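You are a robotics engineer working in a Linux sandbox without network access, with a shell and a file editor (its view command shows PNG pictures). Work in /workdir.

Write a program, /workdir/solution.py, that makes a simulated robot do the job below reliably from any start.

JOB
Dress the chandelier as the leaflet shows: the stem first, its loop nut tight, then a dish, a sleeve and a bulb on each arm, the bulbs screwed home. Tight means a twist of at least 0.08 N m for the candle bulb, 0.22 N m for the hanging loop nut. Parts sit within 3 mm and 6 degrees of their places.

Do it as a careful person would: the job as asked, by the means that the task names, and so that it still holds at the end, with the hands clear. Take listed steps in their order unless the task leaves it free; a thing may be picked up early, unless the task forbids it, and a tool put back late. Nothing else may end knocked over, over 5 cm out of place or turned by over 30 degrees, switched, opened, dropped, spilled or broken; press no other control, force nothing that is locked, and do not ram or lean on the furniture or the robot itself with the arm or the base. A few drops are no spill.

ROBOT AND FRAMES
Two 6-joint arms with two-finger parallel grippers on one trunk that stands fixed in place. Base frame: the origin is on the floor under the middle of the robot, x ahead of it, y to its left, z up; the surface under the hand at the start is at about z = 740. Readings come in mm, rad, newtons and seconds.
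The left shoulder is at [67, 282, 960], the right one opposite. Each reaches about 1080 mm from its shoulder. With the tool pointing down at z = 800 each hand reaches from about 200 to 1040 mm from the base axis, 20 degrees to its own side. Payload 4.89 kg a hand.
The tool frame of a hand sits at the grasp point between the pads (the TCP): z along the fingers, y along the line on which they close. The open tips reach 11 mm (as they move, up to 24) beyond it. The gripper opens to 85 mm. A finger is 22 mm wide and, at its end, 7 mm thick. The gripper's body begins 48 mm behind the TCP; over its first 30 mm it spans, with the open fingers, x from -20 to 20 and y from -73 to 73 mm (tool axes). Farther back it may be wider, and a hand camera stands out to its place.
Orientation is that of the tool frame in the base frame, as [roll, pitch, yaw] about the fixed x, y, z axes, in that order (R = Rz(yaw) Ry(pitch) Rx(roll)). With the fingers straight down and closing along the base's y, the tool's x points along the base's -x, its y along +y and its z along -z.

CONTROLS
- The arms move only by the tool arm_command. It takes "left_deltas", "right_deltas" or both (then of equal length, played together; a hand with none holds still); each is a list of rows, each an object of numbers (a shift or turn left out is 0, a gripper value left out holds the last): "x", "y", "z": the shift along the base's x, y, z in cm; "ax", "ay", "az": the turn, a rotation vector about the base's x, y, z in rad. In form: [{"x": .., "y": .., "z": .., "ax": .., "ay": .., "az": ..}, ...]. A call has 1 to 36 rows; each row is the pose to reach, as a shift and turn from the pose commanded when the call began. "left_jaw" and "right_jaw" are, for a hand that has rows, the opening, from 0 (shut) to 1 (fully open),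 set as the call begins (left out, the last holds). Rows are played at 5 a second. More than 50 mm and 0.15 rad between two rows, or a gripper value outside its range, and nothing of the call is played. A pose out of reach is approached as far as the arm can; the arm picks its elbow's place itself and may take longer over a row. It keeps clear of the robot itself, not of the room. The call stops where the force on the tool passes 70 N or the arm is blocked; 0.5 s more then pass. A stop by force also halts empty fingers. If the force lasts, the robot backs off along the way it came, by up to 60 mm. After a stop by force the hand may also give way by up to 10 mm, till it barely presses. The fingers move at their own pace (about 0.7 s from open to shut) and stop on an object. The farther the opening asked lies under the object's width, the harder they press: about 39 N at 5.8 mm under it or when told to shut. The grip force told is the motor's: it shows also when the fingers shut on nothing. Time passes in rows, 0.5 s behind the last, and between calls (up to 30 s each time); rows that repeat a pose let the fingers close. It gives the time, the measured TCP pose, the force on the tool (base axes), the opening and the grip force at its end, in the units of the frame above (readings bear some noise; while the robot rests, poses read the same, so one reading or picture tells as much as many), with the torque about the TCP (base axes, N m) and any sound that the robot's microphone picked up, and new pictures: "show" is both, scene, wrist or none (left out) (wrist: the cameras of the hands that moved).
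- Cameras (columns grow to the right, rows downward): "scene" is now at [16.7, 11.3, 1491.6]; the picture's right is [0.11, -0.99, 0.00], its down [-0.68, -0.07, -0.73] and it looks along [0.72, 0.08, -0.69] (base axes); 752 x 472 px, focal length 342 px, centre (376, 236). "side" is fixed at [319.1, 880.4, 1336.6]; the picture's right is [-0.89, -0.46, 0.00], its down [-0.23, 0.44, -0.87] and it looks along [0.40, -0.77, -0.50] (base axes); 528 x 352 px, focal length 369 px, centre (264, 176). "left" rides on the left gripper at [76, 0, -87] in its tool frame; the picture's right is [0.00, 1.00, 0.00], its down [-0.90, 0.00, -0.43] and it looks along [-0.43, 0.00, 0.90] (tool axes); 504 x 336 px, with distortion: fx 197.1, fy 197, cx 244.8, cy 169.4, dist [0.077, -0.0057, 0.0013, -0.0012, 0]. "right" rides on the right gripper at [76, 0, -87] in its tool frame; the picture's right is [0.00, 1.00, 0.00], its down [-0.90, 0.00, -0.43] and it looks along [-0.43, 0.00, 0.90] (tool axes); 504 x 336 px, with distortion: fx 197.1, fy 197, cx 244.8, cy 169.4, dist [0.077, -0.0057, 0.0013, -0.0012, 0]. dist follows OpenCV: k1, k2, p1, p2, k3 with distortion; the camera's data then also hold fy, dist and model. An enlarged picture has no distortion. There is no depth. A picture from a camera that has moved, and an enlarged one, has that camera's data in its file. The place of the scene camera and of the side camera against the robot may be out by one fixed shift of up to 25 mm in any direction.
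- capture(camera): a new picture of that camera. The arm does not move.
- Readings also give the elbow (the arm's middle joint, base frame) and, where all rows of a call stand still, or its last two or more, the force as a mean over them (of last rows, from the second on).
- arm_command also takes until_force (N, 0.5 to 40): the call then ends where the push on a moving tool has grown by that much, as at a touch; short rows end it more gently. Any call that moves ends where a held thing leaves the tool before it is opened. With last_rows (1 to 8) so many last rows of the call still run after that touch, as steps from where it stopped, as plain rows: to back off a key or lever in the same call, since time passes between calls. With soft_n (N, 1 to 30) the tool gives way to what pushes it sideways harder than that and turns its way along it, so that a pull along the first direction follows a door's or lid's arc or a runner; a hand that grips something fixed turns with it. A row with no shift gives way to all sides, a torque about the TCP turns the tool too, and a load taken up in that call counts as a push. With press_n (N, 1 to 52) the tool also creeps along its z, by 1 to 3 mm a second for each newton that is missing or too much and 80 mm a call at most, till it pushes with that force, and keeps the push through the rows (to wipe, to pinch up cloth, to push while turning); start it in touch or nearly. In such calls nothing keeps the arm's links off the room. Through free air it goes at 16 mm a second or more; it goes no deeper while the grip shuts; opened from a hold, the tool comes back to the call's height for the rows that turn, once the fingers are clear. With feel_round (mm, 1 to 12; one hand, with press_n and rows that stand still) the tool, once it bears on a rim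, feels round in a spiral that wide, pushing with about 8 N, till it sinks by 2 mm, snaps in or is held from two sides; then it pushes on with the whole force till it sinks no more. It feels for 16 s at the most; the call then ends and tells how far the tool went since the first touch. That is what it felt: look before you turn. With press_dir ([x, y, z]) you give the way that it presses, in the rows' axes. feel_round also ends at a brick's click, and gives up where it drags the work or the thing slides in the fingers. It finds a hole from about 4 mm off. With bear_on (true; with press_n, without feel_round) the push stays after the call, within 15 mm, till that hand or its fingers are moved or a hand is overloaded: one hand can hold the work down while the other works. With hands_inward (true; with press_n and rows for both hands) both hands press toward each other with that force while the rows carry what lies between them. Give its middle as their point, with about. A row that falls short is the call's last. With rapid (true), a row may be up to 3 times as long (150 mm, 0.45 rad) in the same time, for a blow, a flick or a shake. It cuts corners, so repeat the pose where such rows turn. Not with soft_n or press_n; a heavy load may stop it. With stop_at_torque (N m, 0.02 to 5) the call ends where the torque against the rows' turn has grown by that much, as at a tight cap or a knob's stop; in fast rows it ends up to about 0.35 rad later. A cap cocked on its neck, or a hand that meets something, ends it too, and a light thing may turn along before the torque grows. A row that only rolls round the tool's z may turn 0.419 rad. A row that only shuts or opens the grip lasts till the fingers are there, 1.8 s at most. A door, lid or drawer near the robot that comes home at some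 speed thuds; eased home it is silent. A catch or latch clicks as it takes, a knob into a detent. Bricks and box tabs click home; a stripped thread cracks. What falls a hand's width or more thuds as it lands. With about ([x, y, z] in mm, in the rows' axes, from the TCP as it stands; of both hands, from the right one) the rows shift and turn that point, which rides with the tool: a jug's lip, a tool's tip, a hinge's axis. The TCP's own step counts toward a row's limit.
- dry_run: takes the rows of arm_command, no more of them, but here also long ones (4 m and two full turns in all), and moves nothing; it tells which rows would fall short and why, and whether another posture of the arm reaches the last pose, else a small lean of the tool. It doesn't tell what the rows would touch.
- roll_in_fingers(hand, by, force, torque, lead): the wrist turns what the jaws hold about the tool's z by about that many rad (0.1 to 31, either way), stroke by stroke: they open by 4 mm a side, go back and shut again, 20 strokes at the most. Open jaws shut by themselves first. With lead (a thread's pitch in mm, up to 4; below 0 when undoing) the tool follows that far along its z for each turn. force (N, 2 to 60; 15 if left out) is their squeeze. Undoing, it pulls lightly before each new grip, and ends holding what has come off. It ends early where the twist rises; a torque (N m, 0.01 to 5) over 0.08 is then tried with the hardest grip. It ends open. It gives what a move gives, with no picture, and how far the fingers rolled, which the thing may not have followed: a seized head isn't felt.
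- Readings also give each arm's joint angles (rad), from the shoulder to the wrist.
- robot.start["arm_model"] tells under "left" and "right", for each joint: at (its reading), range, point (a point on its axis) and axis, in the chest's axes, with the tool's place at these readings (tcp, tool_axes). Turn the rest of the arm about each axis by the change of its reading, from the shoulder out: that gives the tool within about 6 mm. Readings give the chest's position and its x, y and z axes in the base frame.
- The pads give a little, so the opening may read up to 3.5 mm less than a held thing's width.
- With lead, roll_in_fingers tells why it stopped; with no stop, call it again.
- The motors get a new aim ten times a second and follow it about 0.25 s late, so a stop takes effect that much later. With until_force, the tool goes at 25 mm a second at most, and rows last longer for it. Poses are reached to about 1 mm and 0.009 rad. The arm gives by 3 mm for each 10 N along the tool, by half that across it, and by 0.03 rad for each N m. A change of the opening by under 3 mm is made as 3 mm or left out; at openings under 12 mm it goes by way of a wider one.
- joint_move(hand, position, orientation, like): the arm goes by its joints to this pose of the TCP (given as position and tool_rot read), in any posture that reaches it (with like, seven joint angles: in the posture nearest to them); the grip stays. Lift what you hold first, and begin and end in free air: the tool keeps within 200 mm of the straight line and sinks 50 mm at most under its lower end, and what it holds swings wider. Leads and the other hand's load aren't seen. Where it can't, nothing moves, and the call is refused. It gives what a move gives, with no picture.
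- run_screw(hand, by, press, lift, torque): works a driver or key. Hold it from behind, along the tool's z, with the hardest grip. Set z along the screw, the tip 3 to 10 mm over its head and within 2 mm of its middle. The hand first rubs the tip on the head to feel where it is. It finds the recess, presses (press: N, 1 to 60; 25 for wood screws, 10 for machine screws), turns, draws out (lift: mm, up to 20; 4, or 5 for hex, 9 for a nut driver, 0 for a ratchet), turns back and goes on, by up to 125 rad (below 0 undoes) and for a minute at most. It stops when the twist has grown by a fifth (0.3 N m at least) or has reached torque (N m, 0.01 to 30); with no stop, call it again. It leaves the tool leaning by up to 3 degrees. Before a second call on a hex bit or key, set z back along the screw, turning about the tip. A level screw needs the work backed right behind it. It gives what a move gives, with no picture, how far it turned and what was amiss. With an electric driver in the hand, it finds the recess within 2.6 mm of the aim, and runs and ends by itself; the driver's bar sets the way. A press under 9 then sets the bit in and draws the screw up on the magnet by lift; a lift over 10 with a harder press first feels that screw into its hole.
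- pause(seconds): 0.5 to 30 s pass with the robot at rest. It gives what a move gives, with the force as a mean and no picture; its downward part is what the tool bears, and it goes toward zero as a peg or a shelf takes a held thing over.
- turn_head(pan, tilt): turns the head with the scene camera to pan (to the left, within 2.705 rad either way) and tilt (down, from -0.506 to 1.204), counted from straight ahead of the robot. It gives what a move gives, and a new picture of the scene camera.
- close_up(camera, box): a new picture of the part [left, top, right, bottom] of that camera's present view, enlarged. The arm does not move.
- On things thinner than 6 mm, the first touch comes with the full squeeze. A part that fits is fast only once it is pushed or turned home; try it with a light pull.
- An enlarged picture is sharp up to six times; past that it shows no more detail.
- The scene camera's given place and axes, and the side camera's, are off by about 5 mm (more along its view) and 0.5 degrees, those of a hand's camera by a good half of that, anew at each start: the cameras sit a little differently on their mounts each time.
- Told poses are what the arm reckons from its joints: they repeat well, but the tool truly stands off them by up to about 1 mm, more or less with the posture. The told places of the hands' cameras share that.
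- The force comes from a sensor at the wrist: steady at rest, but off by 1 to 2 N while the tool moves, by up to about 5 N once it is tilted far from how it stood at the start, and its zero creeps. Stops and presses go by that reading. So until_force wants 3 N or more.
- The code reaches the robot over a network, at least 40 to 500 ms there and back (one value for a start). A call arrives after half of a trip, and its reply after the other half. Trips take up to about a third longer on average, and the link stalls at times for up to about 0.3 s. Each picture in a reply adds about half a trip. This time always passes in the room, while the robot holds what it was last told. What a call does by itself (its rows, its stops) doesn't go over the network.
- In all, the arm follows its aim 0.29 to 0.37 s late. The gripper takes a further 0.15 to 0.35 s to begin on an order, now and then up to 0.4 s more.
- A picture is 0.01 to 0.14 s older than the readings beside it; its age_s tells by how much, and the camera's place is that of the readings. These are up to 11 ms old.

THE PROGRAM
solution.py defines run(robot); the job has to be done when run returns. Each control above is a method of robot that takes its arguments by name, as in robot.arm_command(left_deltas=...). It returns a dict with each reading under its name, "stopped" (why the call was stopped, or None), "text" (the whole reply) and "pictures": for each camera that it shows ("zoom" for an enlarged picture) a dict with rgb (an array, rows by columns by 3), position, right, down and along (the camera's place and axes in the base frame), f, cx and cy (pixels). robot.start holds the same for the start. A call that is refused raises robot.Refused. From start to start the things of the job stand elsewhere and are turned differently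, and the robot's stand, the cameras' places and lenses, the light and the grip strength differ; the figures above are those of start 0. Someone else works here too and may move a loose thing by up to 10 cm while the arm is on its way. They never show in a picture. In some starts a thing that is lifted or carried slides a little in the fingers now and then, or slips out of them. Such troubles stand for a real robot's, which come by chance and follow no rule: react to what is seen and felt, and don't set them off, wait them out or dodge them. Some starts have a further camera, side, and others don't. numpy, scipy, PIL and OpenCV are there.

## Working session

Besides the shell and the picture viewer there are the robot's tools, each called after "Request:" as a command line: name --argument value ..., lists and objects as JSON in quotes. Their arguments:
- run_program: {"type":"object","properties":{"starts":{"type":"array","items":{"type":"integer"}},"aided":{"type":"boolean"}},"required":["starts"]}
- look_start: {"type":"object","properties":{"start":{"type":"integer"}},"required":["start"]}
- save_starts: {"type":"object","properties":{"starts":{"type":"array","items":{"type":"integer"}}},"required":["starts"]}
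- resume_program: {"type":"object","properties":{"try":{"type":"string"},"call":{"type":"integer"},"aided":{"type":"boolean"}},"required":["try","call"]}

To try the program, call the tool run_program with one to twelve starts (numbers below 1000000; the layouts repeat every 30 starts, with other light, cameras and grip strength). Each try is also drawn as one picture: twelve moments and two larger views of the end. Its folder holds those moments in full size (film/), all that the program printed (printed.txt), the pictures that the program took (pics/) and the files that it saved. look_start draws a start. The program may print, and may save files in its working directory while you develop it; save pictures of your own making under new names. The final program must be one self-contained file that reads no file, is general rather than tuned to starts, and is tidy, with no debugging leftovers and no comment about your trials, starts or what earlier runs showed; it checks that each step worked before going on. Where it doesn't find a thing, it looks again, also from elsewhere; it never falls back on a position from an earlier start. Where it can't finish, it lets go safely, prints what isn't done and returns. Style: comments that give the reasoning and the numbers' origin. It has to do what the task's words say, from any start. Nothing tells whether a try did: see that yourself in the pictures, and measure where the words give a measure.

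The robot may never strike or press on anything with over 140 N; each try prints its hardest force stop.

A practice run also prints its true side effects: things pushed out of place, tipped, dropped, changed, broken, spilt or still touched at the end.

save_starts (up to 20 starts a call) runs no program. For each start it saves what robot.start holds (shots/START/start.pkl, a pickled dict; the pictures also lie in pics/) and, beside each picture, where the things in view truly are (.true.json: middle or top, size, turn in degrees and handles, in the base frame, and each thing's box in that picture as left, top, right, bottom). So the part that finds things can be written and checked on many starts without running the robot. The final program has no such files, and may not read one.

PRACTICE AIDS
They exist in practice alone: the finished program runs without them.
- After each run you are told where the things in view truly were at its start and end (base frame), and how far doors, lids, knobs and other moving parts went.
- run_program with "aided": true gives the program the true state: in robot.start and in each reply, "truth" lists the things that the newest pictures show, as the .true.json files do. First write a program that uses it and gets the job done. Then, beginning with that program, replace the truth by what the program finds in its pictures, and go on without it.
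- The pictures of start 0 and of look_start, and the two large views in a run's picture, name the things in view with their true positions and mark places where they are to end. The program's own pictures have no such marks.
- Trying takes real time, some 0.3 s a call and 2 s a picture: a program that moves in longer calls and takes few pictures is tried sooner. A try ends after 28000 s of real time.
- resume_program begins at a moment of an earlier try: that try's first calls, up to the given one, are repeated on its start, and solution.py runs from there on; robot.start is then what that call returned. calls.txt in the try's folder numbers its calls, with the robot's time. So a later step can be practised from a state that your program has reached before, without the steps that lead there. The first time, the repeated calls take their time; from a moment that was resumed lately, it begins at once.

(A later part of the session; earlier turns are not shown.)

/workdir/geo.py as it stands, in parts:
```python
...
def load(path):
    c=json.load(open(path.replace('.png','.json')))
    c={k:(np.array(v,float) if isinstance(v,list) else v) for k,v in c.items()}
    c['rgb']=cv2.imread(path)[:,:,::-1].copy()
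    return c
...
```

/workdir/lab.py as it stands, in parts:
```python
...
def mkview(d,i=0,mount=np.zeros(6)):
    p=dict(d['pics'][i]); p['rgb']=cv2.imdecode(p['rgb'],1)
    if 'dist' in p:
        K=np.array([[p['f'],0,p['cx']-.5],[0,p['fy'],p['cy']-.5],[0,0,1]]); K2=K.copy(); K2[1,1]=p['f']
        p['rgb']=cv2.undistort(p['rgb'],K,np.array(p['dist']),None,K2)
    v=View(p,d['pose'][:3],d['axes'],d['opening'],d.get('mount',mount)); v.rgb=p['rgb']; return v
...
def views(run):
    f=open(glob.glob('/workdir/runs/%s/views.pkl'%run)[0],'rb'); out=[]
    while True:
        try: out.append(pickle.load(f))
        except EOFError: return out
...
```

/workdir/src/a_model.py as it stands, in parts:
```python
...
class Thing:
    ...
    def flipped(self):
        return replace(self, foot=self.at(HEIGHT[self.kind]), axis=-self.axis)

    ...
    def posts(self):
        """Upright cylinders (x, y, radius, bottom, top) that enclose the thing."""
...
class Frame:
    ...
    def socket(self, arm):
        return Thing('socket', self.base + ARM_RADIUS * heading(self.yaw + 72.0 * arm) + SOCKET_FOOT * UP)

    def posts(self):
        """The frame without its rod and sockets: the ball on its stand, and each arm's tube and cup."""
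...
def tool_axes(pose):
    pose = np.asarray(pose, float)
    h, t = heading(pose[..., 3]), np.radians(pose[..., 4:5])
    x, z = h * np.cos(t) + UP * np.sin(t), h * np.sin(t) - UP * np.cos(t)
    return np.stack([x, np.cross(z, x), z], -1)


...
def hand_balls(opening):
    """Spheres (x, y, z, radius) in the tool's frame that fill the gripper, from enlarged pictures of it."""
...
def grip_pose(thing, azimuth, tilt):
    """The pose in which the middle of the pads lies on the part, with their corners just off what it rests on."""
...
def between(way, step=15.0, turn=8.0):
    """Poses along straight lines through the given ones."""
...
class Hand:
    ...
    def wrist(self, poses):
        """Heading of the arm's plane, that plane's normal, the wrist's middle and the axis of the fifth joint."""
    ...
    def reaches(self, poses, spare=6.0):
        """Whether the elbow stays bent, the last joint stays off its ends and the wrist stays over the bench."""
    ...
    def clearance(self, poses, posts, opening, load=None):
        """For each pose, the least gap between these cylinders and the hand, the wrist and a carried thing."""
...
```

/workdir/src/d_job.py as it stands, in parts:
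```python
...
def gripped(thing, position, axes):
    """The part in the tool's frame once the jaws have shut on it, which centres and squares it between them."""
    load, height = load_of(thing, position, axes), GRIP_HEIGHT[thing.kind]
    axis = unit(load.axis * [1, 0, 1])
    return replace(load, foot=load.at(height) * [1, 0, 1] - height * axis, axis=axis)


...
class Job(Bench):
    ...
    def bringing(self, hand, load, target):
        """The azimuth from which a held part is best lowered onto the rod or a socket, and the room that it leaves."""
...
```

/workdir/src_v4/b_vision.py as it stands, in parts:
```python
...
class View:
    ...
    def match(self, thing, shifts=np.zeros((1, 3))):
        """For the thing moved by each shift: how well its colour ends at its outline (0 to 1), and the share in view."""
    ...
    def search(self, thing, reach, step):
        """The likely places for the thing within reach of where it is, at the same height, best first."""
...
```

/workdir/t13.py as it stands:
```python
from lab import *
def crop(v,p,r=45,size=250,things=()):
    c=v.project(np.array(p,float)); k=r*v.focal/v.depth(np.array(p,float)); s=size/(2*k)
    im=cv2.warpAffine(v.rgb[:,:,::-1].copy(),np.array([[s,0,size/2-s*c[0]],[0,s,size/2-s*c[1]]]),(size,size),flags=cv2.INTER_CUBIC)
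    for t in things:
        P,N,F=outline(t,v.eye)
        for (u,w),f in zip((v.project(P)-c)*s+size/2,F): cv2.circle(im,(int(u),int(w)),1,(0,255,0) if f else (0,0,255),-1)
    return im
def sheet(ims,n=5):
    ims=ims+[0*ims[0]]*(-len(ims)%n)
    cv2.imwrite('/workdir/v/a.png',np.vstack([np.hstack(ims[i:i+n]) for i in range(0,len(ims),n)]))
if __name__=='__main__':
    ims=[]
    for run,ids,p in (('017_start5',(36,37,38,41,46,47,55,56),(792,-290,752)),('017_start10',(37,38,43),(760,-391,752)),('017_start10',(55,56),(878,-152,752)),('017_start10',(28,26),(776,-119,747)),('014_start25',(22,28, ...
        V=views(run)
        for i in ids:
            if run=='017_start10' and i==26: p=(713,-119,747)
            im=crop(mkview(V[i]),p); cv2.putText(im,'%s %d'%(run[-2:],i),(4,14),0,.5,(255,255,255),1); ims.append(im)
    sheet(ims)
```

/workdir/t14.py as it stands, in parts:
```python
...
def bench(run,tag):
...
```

```bash
cd /workdir && for s in 2 6 8 11; do echo == $s; grep -n "not there\|way up\|FLIPPED\|FAILED" runs/020_start$s/printed.txt | cut -c1-170 | head -24; done
```

```text
== 2
3:68 way up 9 collar[ 834.4 -100.8  739.9] s0.74 [60. 50.] 0.99 0.55
12:154 FLIPPED collar
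== 6
3:63 way up 9 collar[ 821.1 -249.7  739.7] s0.90 [20. 50.] 0.98 0.54
9:108 FLIPPED collar
10:118 way up 12 crown[ 920.9 -116.2  740.1] s0.77 [60. 50.] 0.75 0.57
18:187 way up 16 crown[836.1 158.  740.2] s0.64 [-60.  50.] 0.29 0.47
21:189 not there 17 []
24:208 way up 20 crown[836.  157.8 740.2] s0.65 [-60.  50.] 0.31 0.47
27:210 not there 21 []
30:229 way up 24 dish[702.8 289.1 740.1] s0.69 [-20.  50.] 0.86 0.37
46:353 FLIPPED dish
48:366 way up 37 collar[ 816.7 -244.9  739.9] s0.07 [20. 50.] 0.39 0.66
54:419 way up 40 collar[ 814.7 -244.5  739.9] s0.61 [20. 50.] 0.99 0.55
61:474 way up 44 crown[836.4 154.6 740.3] s0.66 [-60.  50.] 0.35 0.46
64:476 not there 45 []
66:486 way up 47 crown[831.4 165.5 740.3] s0.41 [-60.  50.] 0.22 0.18
73:522 way up 51 dish[695.5 281.5 740.6] s0.13 [-20.  50.] 0.25 0.75
76:524 not there 52 [dish[717.4 187.7 739.7] s0.79, dish[800.8 406.9 740.1] s0.67, dish[829.7 491.1 740. ] s0.65]
88:629 way up 64 dish[695.1 281.4 740.6] s0.27 [-20.  50.] 0.24 0.73
91:631 not there 65 [dish[717.8 188.  739.7] s0.79, dish[829.3 491.3 739.7] s0.66, dish[800.4 407.2 740. ] s0.65]
103:734 way up 77 dish[694.9 281.3 740.6] s0.26 [-20.  50.] 0.24 0.73
106:736 not there 78 [dish[718.  188.2 739.3] s0.79, dish[800.4 406.7 739.8] s0.66, dish[829.1 491.  739.8] s0.65]
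118:842 way up 90 dish[695.6 281.5 740.6] s0.26 [-20.  50.] 0.24 0.75
121:844 not there 91 [dish[718.  188.  739.7] s0.80, dish[800.5 407.  739.7] s0.67, dish[828.9 491.2 739.8] s0.66]
133:946 way up 103 dish[694.1 283.4 740.5] s0.13 [-20.  50.] 0.24 0.73
136:948 not there 104 [dish[718.6 187.9 739.6] s0.82, dish[829.4 491.3 739.8] s0.66, dish[800.6 407.1 739.8] s0.65]
== 8
3:70 way up 9 collar[ 704.5 -162.2  739.9] s0.75 [60. 50.] 0.96 0.54
13:107 FAILED collar no clear way for the left hand
20:107 FAILED crown no clear way for the left hand
27:107 FAILED dish no clear way for the left hand
35:107 FAILED collar no clear way for the left hand
43:107 FAILED crown no clear way for the left hand
51:107 FAILED dish no clear way for the left hand
59:107 FAILED dish no clear way for the left hand
67:107 FAILED dish no clear way for the left hand
75:107 FAILED dish no clear way for the left hand
83:107 FAILED dish no clear way for the left hand
== 11
3:65 way up 9 collar[ 797.8 -176.8  739.8] s0.78 [60. 50.] 0.93 0.51
9:124 FLIPPED collar
10:131 way up 12 crown[ 797.2 -275.4  739.6] s0.83 [60. 50.] 0.82 0.68
17:179 way up 15 crown[ 801.7 -292.3  740.1] s0.63 [300.  50.] 0.51 0.57
```

```bash
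cd /workdir && cat > t27.py <<'E'
from t13 import *
f=open('runs/020_start6/views.pkl','rb'); V=[pickle.load(f) for _ in range(92)]
ims=[]
for i,kind,p in ((52,'dish',(695,281.4,740)),(65,'dish',(695,281.4,740)),(78,'dish',(695,281.4,740)),(38,'collar',(816,-244.7,740)),(52,'dish',(717.4,187.7,740))):
    v=mkview(V[i]); t=Thing(kind,np.array(p,float))
    out=[]
    for g in (t,t.flipped()):
        r=v.search(g,12,3.0); out.append([(x.foot.round(1),round(x.score,2)) for x in r[:1]]); 
        out.append(v.match(g).ravel())
    print(i,V[i]['tag'],kind,out)
    ims.append(crop(v,p,things=[t.flipped()]))
sheet(ims)
E
python3 t27.py; df -h /workdir | tail -1
```

```text
/dev/vda        252G  4.4G   77G   6% /Traceback (most recent call last):
  File "/workdir/t27.py", line 9, in <module>
    out.append(v.match(g).ravel())
               ^^^^^^^^^^^^^^^^
AttributeError: 'tuple' object has no attribute 'ravel'
```

View /workdir/v/a.png

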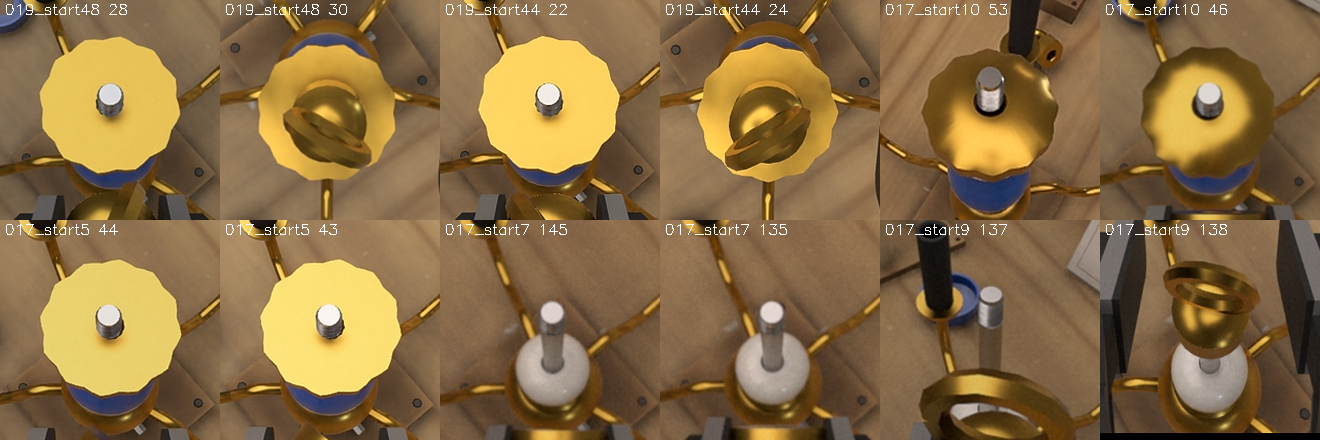

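```bash
cd /workdir && sed -i 's/v.match(g).ravel()/np.ravel(v.match(g))/' t27.py && python3 t27.py
```

```text
52 grasp dish [[(array([694.4, 281.3, 739.5]), np.float64(0.6))], array([0.85, 1.  ]), [(array([694.3, 281.4, 755.7]), np.float64(0.85))], array([0.88, 1.  ])]
65 grasp dish [[(array([694.8, 281.6, 739.6]), np.float64(0.59))], array([0.85, 1.  ]), [(array([694.6, 281.8, 755.7]), np.float64(0.85))], array([0.9, 1. ])]
78 grasp dish [[(array([695. , 281.8, 739.6]), np.float64(0.59))], array([0.86, 1.  ]), [(array([694.6, 282.1, 755.9]), np.float64(0.86))], array([0.89, 1.  ])]
38 grasp collar [[(array([ 815.5, -244.6,  740.1]), np.float64(0.47))], array([0.74, 1.  ]), [(array([ 815.8, -244.1,  755.4]), np.float64(0.85))], array([0.82, 1.  ])]
52 grasp dish [[(array([717.4, 187.7, 739.7]), np.float64(0.79))], array([0.9 , 0.93]), [(array([718.1, 186.6, 756.6]), np.float64(0.42))], array([0.45, 0.93])]
```

View /workdir/v/a.png

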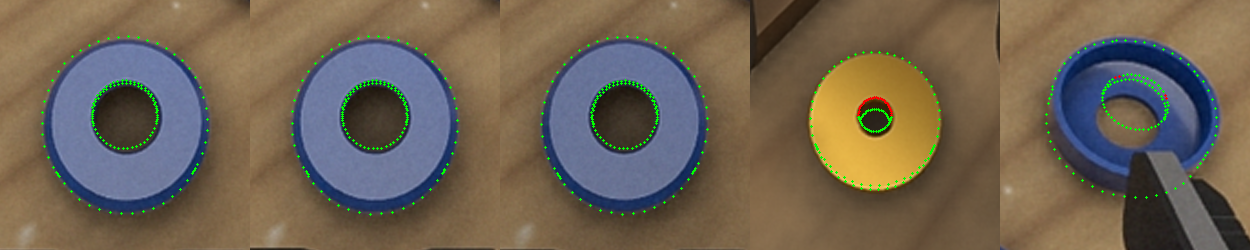

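```bash
cd /workdir && sed -n 1,13p runs/020_start8/printed.txt | cut -c1-330; tail -8 runs/020_start8/calls.txt | cut -c1-300; rm -rf runs/020_start6/pics runs/020_start6/views.pkl; for s in 44 48 53 54; do grep "== CK" runs/019_start$s/printed.txt | awk '{printf "%d ", $1-p; p=$1}'; echo; done
```

```text
47 calib [839.4  28.7 740. ] -0.09 [[ 2.9  2.7 -4.  -0.  -0.1  0. ], [ 2.   1.   1.9  0.  -0.2 -0. ]] 28 rms 0.18
47 parts [crown[ 785.2 -156.   739.6] s0.92, bulb[ 949.4 -328.9  743.8] s0.89, bead[ 815.  -417.3  739.8] s0.86, bulb[ 888.8 -361.   744.1] s0.85, bulb[ 889.3 -233.2  744.1] s0.83, bulb[ 889.1 -297.1  744.1] s0.81, vase[ 731.4 -275.1  739.7] s0.75, collar[ 704.5 -162.2  739.9] s0.75, bulb[ 949.2 -265.2  743.9] s0.74, dish[817.4 
70 way up 9 collar[ 704.5 -162.2  739.9] s0.75 [60. 50.] 0.96 0.54
70 turn over 12.00 [ 695.3 -168.6  761.8 -325.    60. ] [ 704.5 -162.2  773.4 -130.   -55. ]
70 plan collar[ 704.5 -162.2  739.9] s0.75 left [-325.   60.] [0. 0.] 12.00
101 shut 10 collar[ 705.6 -161.1  739.9] s0.85 [-0.2 -0.3  0.1] w 42.00 44.1
107 TROUBLE the robot refused a move: row 1 steps farther than a row can; nothing moved [[[ 663.6 -133.2  876.9 -272.4   37.5], 42.00, None]]
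107 TROUBLE no clear way for the left hand [[[ 663.6 -133.2  876.9 -272.4   37.5], 42.00, None]]
107 TROUBLE no clear way for the left hand [[[ 663.6 -133.2  876.9 -272.4   37.5], 42.00, None]]
107 TROUBLE no clear way for the left hand [[[ 663.6 -133.2  876.9 -272.4   37.5], 42.00, None]]
107 TROUBLE no clear way for the left hand [[[ 663.6 -133.2  876.9 -272.4   37.5], 42.00, None]]
107 TROUBLE no clear way for the left hand [[[ 663.6 -133.2  876.9 -272.4   37.5], 42.00, None]]
107 FAILED collar no clear way for the left hand
23 76.3 s arm_command
24 84.7 s arm_command
25 91.8 s arm_command
26 92.2 s close_up
27 99.8 s arm_command
28 101.7 s arm_command
29 104.1 s arm_command
30 107.0 s arm_command
42 55 33 30 31 160 29 28 38 38 29 29 27 38 39 28 309 135 113 134 
45 58 33 32 102 182 31 30 40 42 30 31 29 39 42 31 304 144 136 142 
41 57 37 30 28 169 45 28 38 39 28 28 26 36 38 28 264 142 108 113 
37 54 56 30 25 150 25 28 35 30 28 28 24 35 35 26 272 125 106 121 
```

```bash
cd /workdir && cat t26.py | head -30; cat > t28.py <<'E'
from lab import *
import types
start=pickle.load(open('shots/8/start.pkl','rb'))
r=types.SimpleNamespace(start=start)
h=Hand(r,'left')
a=np.array([663.6,-133.2,876.9,-272.4,37.5]); g=np.array([696.3,-167.6,836.8,-325,60.])
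for p in between([a,g],20,6): 
    pl,no,mi,fi=h.wrist(p[None]); print(p,h.reaches(p[None],2)[0],pl,mi, np.degrees(np.arccos((tool_axes(p)[:,0]*fi[0]).sum())))
print(start['arm_model']['left']['range'], start['arm_model']['left']['at'])
h.aim=(a[:3],tool_axes(a)); print(h.pose)
E
python3 t28.py
```

```text
from t14 import *
import re,collections
out=collections.defaultdict(list)
for s in (44,46,48,49,50,52,53,54):
    run='019_start%d'%s; V=views(run); b=bench(run,'00')
    for i in range(9):
        d=dict(V[i]); d['mount']=b.hands[d['hand']=='right'].mount; v=mkview(d)
        for t in b.loose:
            if t.kind in FLAT:
                r=t.middle-v.eye; ang=np.degrees(np.arctan2(np.hypot(*r[:2]),-r[2])); m=v.match(t)
                if m[1][0]>.95 and m[0][0]>.5 and ang>22 and np.linalg.norm(r)<430: out[t.kind].append(v.fit(t,4,lift=.5).score-v.fit(t.flipped(),4,lift=.5).score)
    if s==44:
        for t in b.loose:
            if t.kind in FLAT:
                p=best_of(b.taking(h,t,60) for h in b.hands); k=next(b.ways_back(p,-55,9),None) if p.hand else None
                print(t.kind,t.foot.round(),p.merit,p.grip,k and k.grip,k and b.gap(k))
for k,x in out.items(): print(k,len(x),np.percentile(x,[0,10,50,90]))
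[ 663.6 -133.2  876.9 -272.4   37.5] False [-41.17] [[ 657.43 -280.39 1068.89]] 135.34735770418013
[ 667.23 -137.02  872.44 -278.24   40.  ] False [-42.19] [[ 644.93 -290.97 1057.83]] 131.30128213641296
[ 670.87 -140.84  867.99 -284.09   42.5 ] False [-43.17] [[ 631.07 -299.42 1046.41]] 127.02734655806631
[ 674.5  -144.67  863.53 -289.93   45.  ] False [-44.1] [[ 616.16 -305.53 1034.65]] 122.39694657765
[ 678.13 -148.49  859.08 -295.78   47.5 ] True [-44.96] [[ 600.54 -309.15 1022.57]] 117.24498987293988
[ 681.77 -152.31  854.62 -301.62   50.  ] True [-45.73] [[ 584.57 -310.17 1010.18]] 111.36091817474839
[ 685.4  -156.13  850.17 -307.47   52.5 ] True [-46.4] [[ 568.61 -308.52  997.49]] 104.48601306501075
[ 689.03 -159.96  845.71 -313.31   55.  ] True [-46.95] [[ 553.05 -304.2   984.52]] 96.33360757794341
[ 692.67 -163.78  841.26 -319.16   57.5 ] True [-47.36] [[ 538.27 -297.26  971.28]] 86.6654963931768
[ 696.3 -167.6  836.8 -325.    60. ] True [-47.61] [[ 524.62 -287.81  957.8 ]] 75.46118507013952
[[-2.96706, 2.96706], [-1.65806, 1.95477], [0.0, 0.0], [0.03491, 2.86234], [-1.15192, 4.76475], [-2.96706, 2.96706], [-3.05433, 3.05433]] [0.10996, -0.05603, 0.0, 1.52263, 1.4666, 1.5708, 0.10943]
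[ 663.6 -133.2  876.9 -272.4   37.5]
```

```bash
cd /workdir && grep -l SHORT runs/01[5-9]*/printed.txt; grep -h SHORT runs/01[5-9]*/printed.txt | cut -c1-200 | head; echo; grep -h " plan " runs/01[569]*/printed.txt | python3 -c "
import sys,re
for l in sys.stdin:
    m=re.search(r'plan (\w+)\[\s*(\S+)\s+(\S+).*(left|right) \[\s*(\S+)\s+(\S+?)\s*\]',l)
    y=float(m[3]); s=1 if m[4]=='left' else -1
    if s*(y-30)<0: print(l[:130].strip())
"
```

```text
runs/015_start102/printed.txt
runs/015_start103/printed.txt
runs/016_start133/printed.txt
runs/017_start7/printed.txt
runs/018_start14/printed.txt
runs/019_start48/printed.txt
runs/019_start53/printed.txt
368 SHORT [693.5 449.  839.4   0.   35. ] [[ 840.2   28.1 1040.8  -35.    20. ], [ 693.5  449.  1040.8    0.    35. ], [693.5 449.  839.4   0.   35. ]] t: 368.2
369 SHORT [693.5 449.  839.4   0.   35. ] [[ 840.2   28.1 1040.8  -35.    20. ], [ 693.5  449.  1040.8    0.    35. ], [693.5 449.  839.4   0.   35. ]] t: 369.3
370 SHORT [693.5 449.  839.4   0.   35. ] [[693.5 449.  839.4   0.   35. ], [693.5 449.  839.4   0.   35. ], [693.5 449.  839.4   0.   35. ]] t: 370.4
371 SHORT [693.5 449.  839.4   0.   35. ] [[693.5 449.  839.4   0.   35. ], [693.5 449.  839.4   0.   35. ], [693.5 449.  839.4   0.   35. ]] t: 371.4
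372 SHORT [693.5 449.  839.4   0.   35. ] [[693.5 449.  839.4   0.   35. ], [693.5 449.  839.4   0.   35. ], [693.5 449.  839.4   0.   35. ]] t: 372.5
373 SHORT [693.5 449.  839.4   0.   35. ] [[693.5 449.  839.4   0.   35. ], [693.5 449.  839.4   0.   35. ], [693.5 449.  839.4   0.   35. ]] t: 373.6
374 SHORT [693.5 449.  839.4   0.   35. ] [[693.5 449.  839.4   0.   35. ], [693.5 449.  839.4   0.   35. ], [693.5 449.  839.4   0.   35. ]] t: 374.6
375 SHORT [693.5 449.  839.4   0.   35. ] [[693.5 449.  839.4   0.   35. ], [693.5 449.  839.4   0.   35. ], [693.5 449.  839.4   0.   35. ]] t: 375.7
376 SHORT [693.5 449.  839.4   0.   35. ] [[693.5 449.  839.4   0.   35. ], [693.5 449.  839.4   0.   35. ], [693.5 449.  839.4   0.   35. ]] t: 376.8
377 SHORT [693.5 449.  839.4   0.   35. ] [[693.5 449.  839.4   0.   35. ], [693.5 449.  839.4   0.   35. ], [693.5 449.  839.4   0.   35. ]] t: 377.8

414 plan dish[706.6 317.6 740.1] s0.77 right [60. 35.] [0. 0.] 9.70
405 plan dish[713.  326.8 739.3] s0.79 right [60. 35.] [0. 0.] 9.70
```

```bash
cd /workdir && for r in 016_start133 017_start7 018_start14 019_start48 019_start53; do echo == $r; grep -B2 -A2 SHORT runs/$r/printed.txt | cut -c1-230 | head -12; done; grep -B1 -A6 "plan dish\[706.6 317.6\|plan dish\[713.  326.8" runs/01[569]*/printed.txt | cut -c1-200
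```

```text
== 016_start133
400 plan dish[736.6 212.6 739.6] s0.82 left [-20.  30.] [0. 0.] 10.71
410 shut 31 dish[736.7 212.4 739.8] s0.85 [-0.2 -0.2  0.1] w 56.00 21.6
417 SHORT [834.4 -51.3 924.7 -40.   30.1] [835.  -51.9 933.1]
418 SHORT [834.4 -51.3 924.7 -40.   30.1] [[731.  214.4 984.7 -20.   30. ], [717.4  56.2 984.7 -30.   30. ], [834.4 -51.3 984.7 -40.   30.1], [834.4 -51.3 924.7 -40.   30.1]] [835.3 -52.3 931.5] [0.4 0.9 0.  1.1 2.4 1.4 2.8]
418 TROUBLE the left hand did not get to its place: None [[[835.1 -52.1 930.1 -40.7  29.2], 56.00, None]]
423 SHORT [731.1 214.4 838.9 -20.   30. ] [729.7 215.9 826.2]
429 set down dish[737.  211.8 739.4] s0.00 [ 0.3 -0.5 -0.1]
435 inspect 32 [dish[840.3 195.3 740.2] s0.66, sleeve[890.  290.9 747.9] s0.65, dish[736.8 212.4 740. ] s0.62, sleeve[889.8 354.5 748.1] s0.62, sleeve[889.9 418.2 748. ] s0.56]
435 plan dish[736.8 212.4 740. ] s0.62 left [-20.  30.] [0. 0.] 10.71
445 shut 33 dish[737.3 212.7 739.7] s0.84 [-0.4  0.1  0.6] w 56.00 21.4
452 SHORT [834.1 -51.1 925.1 -40.   30.1] [834.7 -52.1 933. ]
453 SHORT [834.1 -51.1 925.1 -40.   30.1] [[731.6 214.8 985.1 -20.   30. ], [717.6  56.7 985.1 -30.   30.1], [834.1 -51.1 985.1 -40.   30.1], [834.1 -51.1 925.1 -40.   30.1]] [835.1 -52.2 932.9] [0.4 0.9 0.  1.1 2.4 1.4 2.8]
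== 017_start7
1693 plan crown[ 725.7 -101.   740.4] s0.70 right [30. 35.] [0. 0.] 11.70
1713 shut 118 crown[ 727.6 -100.   739.9] s0.59 [ 0.1  0.2 -0.2] w 54.30 32.5
1717 SHORT [803.3 -14.7 993.2  50.   35. ] [[ 722.2 -103.1  993.2   30.1   35. ], [803.3 -14.7 993.2  50.   35. ], [803.3 -14.7 993.2  50.   35. ]] [ 723.  -102.1  992.3] [0.2 0.4 0.  1.7 2.7 1.4 2.9]
1717 TROUBLE the right hand did not get to its place: stopped in row 6 (right hand): the held thing left the tool; the commanded pose is now the measured one [[[ 723.  -102.1  992.3   30.1   35.1], 20.70, stopped in row 6 (right h
1720 inspect 119 [bulb[ 890.7 -231.2  743.8] s0.73]
== 018_start14
2098 after 135 [ 1.3 -0.3 -0.9] 0.88
2098 == CK 14 363
2102 SHORT [986.1 559.5 930.  -20.   35. ] [[739.5 103.8 961.9 -39.9  35.4], [986.1 559.5 961.9 -20.   35. ], [986.1 559.5 930.  -20.   35. ]] [975.7 536.4 959.8] [-0.4  0.9  0.   1.   2.3  1.2  2.5]
2102 TROUBLE the left hand did not get to its place: stopped in row 15 (left hand): the arm was blocked; the commanded pose is now the measured one []
2103 SHORT [986.1 559.5 930.  -20.   35. ] [[975.7 536.4 959.8 -21.3  34.5], [986.1 559.5 959.8 -20.   35. ], [986.1 559.5 930.  -20.   35. ]] [978.6 539.5 958.2] [-0.4  0.9  0.   1.   2.3  1.2  2.5]
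2103 TROUBLE the left hand did not get to its place: stopped in row 2 (left hand): the arm was blocked; the commanded pose is now the measured one []
2104 SHORT [986.1 559.5 930.  -20.   35. ] [[978.6 539.5 958.2 -21.3  34.5], [986.1 559.5 958.2 -20.   35. ], [986.1 559.5 930.  -20.   35. ]] [981.  544.1 955.1] [-0.4  0.9  0.   0.9  2.3  1.2  2.5]
2104 TROUBLE the left hand did not get to its place: stopped in row 2 (left hand): the arm was blocked; the commanded pose is now the measured one []
2105 SHORT [986.1 559.5 930.  -20.   35. ] [[981.  544.1 955.1 -21.1  34.7], [986.1 559.5 955.1 -20.   35. ], [986.1 559.5 930.  -20.   35. ]] [984.9 547.4 953.5] [-0.4  0.9  0.   0.9  2.3  1.2  2.5]
2105 TROUBLE the left hand did not get to its place: stopped in row 3 (left hand): the arm was blocked (forearm on something outside); the commanded pose is now the measured one []
2106 inspect 136 [sleeve[985.9 528.1 753.1] s0.90 brg71 slope0]
2106 plan sleeve[1004.6  585.1  753.8] s0.90 brg-108 slope0 left [-110.   -45.6] [0. 0.] 10.20
== 019_start48
184 shut 18 crown[ 866.  -141.1  740. ] s0.75 [-0.6 -0.1  0.5] w 55.90 29.5
189 SOUND thud
189 SHORT [802.5 -14.8 993.5  50.   39.7] [[ 832.9 -156.6  993.5   25.1   39.9], [802.5 -14.8 993.5  50.   39.7], [802.5 -14.8 993.5  50.   39.7]] [ 833.1 -156.5  984.7] [0.1 0.6 0.  1.5 2.8 1.4 2.9]
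189 TROUBLE the right hand did not get to its place: stopped in row 5 (right hand): the held thing left the tool; the commanded pose is now the measured one [[[ 833.1 -156.5  984.7   25.3   39.8], 0.00, stopped in row 5 (right han
192 inspect 19 [bulb[ 950.6 -262.2  743.7] s0.77, crown[ 816.5 -116.3  740.1] s0.44]
== 019_start53
373 shut 26 dish[704.9 306.  739.6] s0.88 [ 0.4 -0.8  0.6] w 55.00 29.8
377 SOUND thud
377 SHORT [940.8  81.9 925.4 -65.   34.9] [[699.2 307.6 955.4 -15.   35. ], [940.8  81.9 955.4 -65.   34.9], [940.8  81.9 925.4 -65.   34.9]] [700.1 306.4 955.3] [-0.1  0.3  0.   2.   2.9  1.4  2.8]
377 TROUBLE the left hand did not get to its place: stopped in row 5 (left hand): the held thing left the tool; the commanded pose is now the measured one [[[700.1 306.4 955.3 -15.1  35.1], 42.90, stopped in row 5 (left hand): the
379 inspect 27 [sleeve[890.1 355.  747.9] s0.76, dish[779.6 476.1 739.9] s0.72, dish[759.  144.1 739.8] s0.70, dish[864.5 204.4 740.1] s0.70, sleeve[890.2 291.  747.7] s0.69, dish[801.1 357.7 740.1] s0.68, dish[701.9 326.5 739.9] 
runs/019_start52/printed.txt-414 == CK 07 142
runs/019_start52/printed.txt:414 plan dish[706.6 317.6 740.1] s0.77 right [60. 35.] [0. 0.] 9.70
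runs/019_start52/printed.txt-433 shut 31 dish[706.3 318.3 739.7] s0.83 [ 0.3  0.2 -0.4] w 55.70 29.2
runs/019_start52/printed.txt-441 beside 32 az 40.00 12.00 held [ 0.5 -0.3 -0.1] [-0.2 -0.1] 0.78 0.78 target [0.2 0. ] 0.78 w 55.70
runs/019_start52/printed.txt-448 down 64.63 of 64.30 [ 0.5 -0.2] [-0.8  2.6  1. ] w 55.70 row's line, as far along as the tool got
runs/019_start52/printed.txt-451 after 33 [ 0.6 -0.3 -1.1] 0.78 0.60
runs/019_start52/printed.txt-451 == CK 08 154
runs/019_start52/printed.txt-451 plan dish[806.2 332.8 739.7] s0.82 left [-15.  35.] [0. 0.] 11.70
--
runs/019_start54/printed.txt-405 == CK 07 147
runs/019_start54/printed.txt:405 plan dish[713.  326.8 739.3] s0.79 right [60. 35.] [0. 0.] 9.70
runs/019_start54/printed.txt-423 shut 33 dish[712.4 327.2 739.8] s0.84 [0.3 0.7 0.3] w 54.80 24.7
runs/019_start54/printed.txt-430 beside 34 az 40.00 12.00 held [-0.4  0.6  0.6] [-0.2  0.1] 0.76 0.76 target [-0.1  0.4] 0.73 w 54.80
runs/019_start54/printed.txt-437 down 64.08 of 64.30 [-0.1  0.1] [-0.7  0.1  0.6] w 54.80 row's line, as far along as the tool got
runs/019_start54/printed.txt-440 after 35 [-0.  -0.  -0.6] 0.77 0.62
runs/019_start54/printed.txt-440 == CK 08 159
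runs/019_start54/printed.txt-440 plan dish[800.5 383.8 739.9] s0.77 left [-10.  35.] [0. 0.] 11.70
```

```bash
cd /workdir && grep -A32 "^400 plan dish" runs/016_start133/printed.txt | cut -c1-260 | tail -22; diff <(sed -n '/def clearance/,/def room/p' src_v2/a_model.py) <(sed -n '/def clearance/,/def room/p' src/a_model.py); diff <(sed -n '/def reaches/,/def clearance/p' src_v2/a_model.py) <(sed -n '/def reaches/,/def clearance/p' src/a_model.py);  diff <(sed -n '/def play/,/def move/p' src_v2/a_model.py) <(sed -n '/def play/,/def move/p' src/a_model.py)
```

```text
453 SHORT [834.1 -51.1 925.1 -40.   30.1] [[731.6 214.8 985.1 -20.   30. ], [717.6  56.7 985.1 -30.   30.1], [834.1 -51.1 985.1 -40.   30.1], [834.1 -51.1 925.1 -40.   30.1]] [835.1 -52.2 932.9] [0.4 0.9 0.  1.1 2.4 1.4 2.8]
453 TROUBLE the left hand did not get to its place: None [[[834.9 -52.  931.3 -40.5  29.3], 56.00, None]]
458 SHORT [731.7 214.7 839.2 -20.   30. ] [730.2 216.  826.2]
464 set down dish[738.1 213.1 739.9] s0.00 [0.5 0.6 0.5]
469 inspect 34 [dish[840.1 195.2 740.1] s0.67, sleeve[889.6 354.4 748. ] s0.63, dish[737.8 213.8 740. ] s0.63, sleeve[949.6 322.4 747.9] s0.61, sleeve[889.7 290.7 747.9] s0.60, sleeve[889.8 418.1 748. ] s0.55]
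469 plan dish[737.8 213.8 740. ] s0.63 left [-20.  30.] [0. 0.] 10.71
479 shut 35 dish[738.2 213.7 739.7] s0.84 [-0.2 -0.   0.1] w 56.00 21.8
487 SHORT [834.3 -51.3 924.6 -40.   29.9] [835.1 -52.  931.6]
488 SHORT [834.3 -51.3 924.6 -40.   29.9] [[732.7 215.7 984.6 -20.   30. ], [718.1  57.3 984.6 -30.   29.9], [834.3 -51.3 984.6 -40.   29.9], [834.3 -51.3 924.6 -40.   29.9]] [835.4 -52.5 931.4] [0.4 0.9 0.  1.1 2.4 1.4 2.8]
488 TROUBLE the left hand did not get to its place: None [[[835.2 -52.3 930.  -40.8  29.2], 56.00, None]]
493 SHORT [732.7 215.7 839.2 -20.   30. ] [730.8 217.3 827.8]
499 set down dish[739.1 213.4 740.2] s0.00 [ 0.7 -0.1  0.3]
504 inspect 36 [dish[840.3 195.3 740.1] s0.67, sleeve[889.8 290.7 747.9] s0.66, sleeve[889.9 354.5 748. ] s0.63, dish[739.2 214.1 740. ] s0.62, sleeve[949.7 322.4 747.9] s0.61, sleeve[889.9 418.1 748. ] s0.56, sleeve[949.6 386.1 747.9] s0.46]
504 plan dish[739.2 214.1 740. ] s0.62 left [-20.  30.] [0. 0.] 10.71
515 shut 37 dish[739.3 214.3 739.7] s0.84 [ 0.5  0.3 -0.1] w 56.00 21.3
522 SHORT [834.7 -51.6 924.4 -40.   29.9] [835.8 -52.5 931.4]
523 SHORT [834.7 -51.6 924.4 -40.   29.9] [[733.8 216.3 984.4 -20.   30. ], [718.8  57.7 984.4 -30.   29.9], [834.7 -51.6 984.4 -40.   29.9], [834.7 -51.6 924.4 -40.   29.9]] [835.6 -52.6 931.2] [0.4 0.9 0.  1.1 2.4 1.4 2.8]
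523 TROUBLE the left hand did not get to its place: None [[[835.4 -52.4 929.8 -40.7  29.2], 56.00, None]]
528 SHORT [733.8 216.3 839.2 -20.   30. ] [732.2 217.3 827.6]
534 set down dish[739.3 214.8 740.1] s0.00 [0.2 0.6 0. ]
539 inspect 38 [dish[840.5 195.2 740. ] s0.68, sleeve[889.9 290.6 747.9] s0.64, sleeve[889.7 354.2 748.1] s0.63, dish[739.2 215.4 740. ] s0.62, sleeve[890. 418. 748.] s0.54, sleeve[949.4 385.9 748. ] s0.47]
539 plan dish[739.2 215.4 740. ] s0.62 left [-20.  30.] [0. 0.] 10.71
15c15,18
<         return gaps(np.dstack([centres, np.tile(radii, (len(poses), 1))]), posts)
---
>         # Only the fingers and what they hold have business near the bench.
>         body = np.r_[balls[:, 2] < -45, np.full(wrist.shape[1], True)]
>         over = (centres[:, body, 2] - radii[body]).min(1) - TABLE
>         return np.minimum(gaps(np.dstack([centres, np.tile(radii, (len(poses), 1))]), posts), 2 * over)
2c2
<         """Whether the elbow stays bent and the last joint stays off its ends (they are 5 degrees off the plane)."""
---
>         """Whether the elbow stays bent, the last joint stays off its ends and the wrist stays over the bench."""
7c7,10
<         return (span < self.arm_length - spare) & (turned > 0) & (turned < 360) & (roll > min(14, 5 + 3 * spare))
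---
>         aside = np.abs([middle[..., 1], (middle - 100 * fifth + 130 * self.side * normal)[..., 1]]).max(0)
>         # The last joint's ends are 5 degrees off the arm's plane.
>         wound = (turned <= 0) | (turned >= 360) | (roll <= min(14, 5 + 3 * spare))
>         return (span < self.arm_length - spare) & ~wound & (aside < SIDE_LIMIT - spare)
```

```bash
cd /workdir && grep -A32 "^539 plan dish" runs/016_start133/printed.txt | cut -c1-260 | head -22; grep -h -B6 "beside.* az -40\.00" runs/01[69]*/printed.txt | grep -c "plan dish"; grep -h "beside" runs/01[69]*/printed.txt | awk '{print $5}' | sort -n | uniq -c | tr '\n' ' '; ls runs/016_start133/film
```

```text
539 plan dish[739.2 215.4 740. ] s0.62 left [-20.  30.] [0. 0.] 10.71
550 shut 39 dish[739.3 215.6 739.8] s0.84 [ 0.3 -0.1 -0.6] w 56.00 21.8
556 beside 40 az -40.00 11.67 held [ 0.8  0.6 -0.6] [-0.4 -1. ] 0.78 0.78 target [-0.4  0.1] 0.81 w 56.00
561 down 0.32 of 64.30 [1.2 2. ] [1.3 0.6 0.8] w 56.00 row's line, as far along as the tool got
562 down 0.62 of 64.30 [1.2 2. ] [0.7 1.  1.5] w 56.00 row's line, as far along as the tool got
570 feel 65.62 [0.3 0.6] [2.  0.9 2.2] stopped in row 2 (left hand): it sank and bears again, or is held from two sides; the commanded pose is now the measured one t: 570.8
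left_position: [873.5, -84.9, 842.9]
left_tool_rot: [-3.133, -0.537, -0.707]
left_wrist_force: [2.0, 0.9, 2.2]
left_mean force: [0.64, 1.06, 4.14]
left_ft_torque: [-0.07, 0.29, -0.09]
left_gripper_width: 56.0
left_grip_force: 21.4
left_joint angles: [0.374, 1.091, 0.0, 0.887, 2.494, 1.412, 
572 down 65.62 of 64.30 [0.3 0.7] [1.8 0.3 1.8] w 56.00 row's line, as far along as the tool got
575 after 41 [-0.   0.8 -0.7] 0.72 -0.00
575 == CK 08 207
575 plan dish[776.5 386.2 739.8] s0.78 left [-10.  35.] [0. 0.] 11.70
588 shut 42 dish[777.  386.3 739.9] s0.83 [0.2 0.2 0. ] w 54.70 21.9
594 beside 43 az -40.00 12.00 held [ 0.6  0.7 -0.1] [0. 0.] 0.75 0.75 target [-0.7 -0. ] 0.71 w 54.70
601 down 64.56 of 64.30 [ 0.9 -0.1] [1.6 0.2 1.6] w 54.70 row's line, as far along as the tool got
605 after 44 [-0.2 -0.1 -0.5] 0.74 0.00
15
     13 -345.00       2 -340.00       1 -75.00      12 -65.00      10 -60.00       2 -55.00      23 -50.00       3 -45.00      30 -40.00      22 -35.00      14 40.00      21 45.00      42 50.00      13 55.00       1 60.00      12 65.00      12 70.00       1 105.00       8 355.00 00_0s.png
01_41s.png
02_118s.png
03_173s.png
04_247s.png
05_353s.png
06_538s.png
07_751s.png
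08_930s.png
09_1087s.png
10_1339s.png
11_1532s.png
```

```bash
cd /workdir && cat t14.py | head -20; cat > t29.py <<'E'
from t14 import *
b=bench('016_start133','07'); h=b.hands[0]
print(b.frame, [ (t.kind,t.foot.round()) for t in b.fitted])
p=np.array([834.4,-51.3,924.7,-40,30.1])
print(h.clearance(p[None],b.posts(),56), h.reaches(p[None],2), h.wrist(p[None]))
B=hand_balls(56); c=p[:3]+B[:,:3]@tool_axes(p).T
d=np.linalg.norm(c[:,:2]-b.frame.base[:2],axis=1)-B[:,3]
for i in np.argsort(d)[:8]: print(B[i],c[i],d[i])
E
python3 t29.py; grep -n "arm_command" runs/016_start133/calls.txt | sed -n 1,2p; ls runs/016_start133/pics | head -3
```

```text
from t13 import *
def bench(run,tag):
    s=pickle.load(open(f'/workdir/runs/{run}/ck_{tag}.pkl','rb'))
    class R: start=s['start']
    def mk(t):
        t=dict(t)
        if 'loop' in t and 'loop' not in Thing.__dataclass_fields__: t['ring']=heading(float(t.pop('loop')))
        return Thing(**t)
    b=Job(R); b.frame=Frame(**s['frame']); b.loose=list(map(mk,s['loose'])); b.fitted=list(map(mk,s['fitted'])); b.racks=s['racks']; b.places=s['places']; b.fallen=s['fallen']
    for h,d in zip(b.hands,s['hands']): h.mount,h.aim,h.reading=d['mount'],d['aim'],d['reading']
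    return b
def show(t): return '%s mid%s brg%d slope%d s%.2f'%(t.kind,t.middle.round(),bearing(t.axis),np.degrees(np.arcsin(t.axis[2])),t.score)
CASES=[('017_start5',93,'sleeve',[(996,416,758),(851,423,753)]),('017_start5',103,'bulb',[(884,-260,776)]),('017_start7',167,'sleeve',[(822,435,762),(825,357,753)]),('017_start7',177,'bulb',[(887,-130,756),(918,-283,776)]),
 ('017_start9',155,'sleeve',[(834,413,753),(948,416,761)]),('017_start9',167,'bulb',[(730,-260,756),(814,-331,756)]),('017_start10',76,'sleeve',[(939,465,758),(971,233,753)]),('017_start10',88,'bulb',[(712,-368,756)])]+[('017_start5',i,'nut',[(792,-290,752)]) for i in (36,37,38,41,46,47,55,56)]+[('017_start10',i,'nut',[(760,-391,752)]) for i in (37,38,43)]+[('017_start10',i,'nut',[(878,-152,752)]) for i in (55,56)]+[('014_start25',i,'nut',[(715,-390,752)]) for i in ()]
if __name__=='__main__':
  import time
  ims=[]
  for run,i,kind,ps in CASES:
    b=bench(run,'10'); b.fallen={kind}; b.fitted=[t for t in b.fitted if t.kind!=kind]; v=mkview(views(run)[i])
    for p in ps:
Frame(base=array([840.44,  30.36, 740.  ]), yaw=np.float64(-0.1306882132311943)) [('collar', array([840.,  30., 820.])), ('vase', array([840.,  30., 835.])), ('bead', array([840.,  30., 890.])), ('crown', array([840.,  30., 925.])), ('nut', array([840.,  30., 940.])), ('dish', array([965.,  30., 820.])), ('dish', array([879., 149., 820.]))]
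[-10.33] [ True] (array([-20.2]), array([[0.35, 0.94, 0.  ]]), array([[ 741.4 ,   26.74, 1134.13]]), array([[ 0.82, -0.3 ,  0.48]]))
[ -7. -60. -78.   8.] [838.36  23.7  988.67] -1.0241473770005305
[ -7.   -57.   -61.17   8.  ] [842.9   15.98 974.11] 6.594115180653205
[  7. -60. -78.   8.] [847.64  15.91 995.69] 8.14196892716651
[ -7.   -54.   -44.33   8.  ] [847.44   8.25 959.54] 15.191634123441784
[  7.   -57.   -61.17   8.  ] [852.18   8.19 981.13] 17.08769082195324
[  0. -24. -78.  20.] [819.86  -7.77 992.18] 23.327946293568296
[ -7.  -51.  -27.5   8. ] [851.98   0.53 944.98] 23.988335468511938
[  7.   -54.   -44.33   8.  ] [856.72   0.47 966.57] 26.040554020627773
1:1 6.8 s arm_command
2:2 13.6 s arm_command
000_left.json
000_left.png
000_right.json
```

```bash
cd /workdir && diff <(sed -n '/def bringing/,/def gap/p' src_v2/d_job.py) <(sed -n '/def bringing/,/def gap/p' src/d_job.py); cat >> t29.py <<'E'
t=[t for t in b.loose if t.kind=='dish'][0]
g=grip_pose(t,-20,30); print(b.bringing(h,gripped(t,g[:3],tool_axes(g)),b.frame.socket(4)))
E
python3 t29.py | tail -1
```

```text
15c15
<     def gap(self, pick):
---
>     def gap(self, pick, spare=8.0):
(np.float64(-345.0), np.float64(9.0))
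```

```bash
cd /workdir && diff <(sed -n '/def bringing/,/def gap/p' runs/016_start133/solution.py) <(sed -n '/def bringing/,/def gap/p' src/d_job.py); diff <(sed -n '/def posts/,/^def resting/p' runs/016_start133/solution.py | head -12) <(sed -n '/def posts/,/^def resting/p' src/a_model.py | head -12); grep -h "beside" runs/019*/printed.txt | awk '{print $5}' | sort -n | uniq -c | tr '\n' ' '
```

```text
6a7
>         ways = np.concatenate([ways, [[beside(entry, share) for share in (0.5, 1.0)] for entry in ways[:, 4]]], 1)
14c15
<     def gap(self, pick):
---
>     def gap(self, pick, spare=8.0):
     13 -345.00       1 -340.00       8 -65.00       7 -60.00      17 -50.00      16 -40.00      16 -35.00      10 40.00       9 45.00      34 50.00       8 55.00       8 65.00       7 70.00       8 355.00 
```

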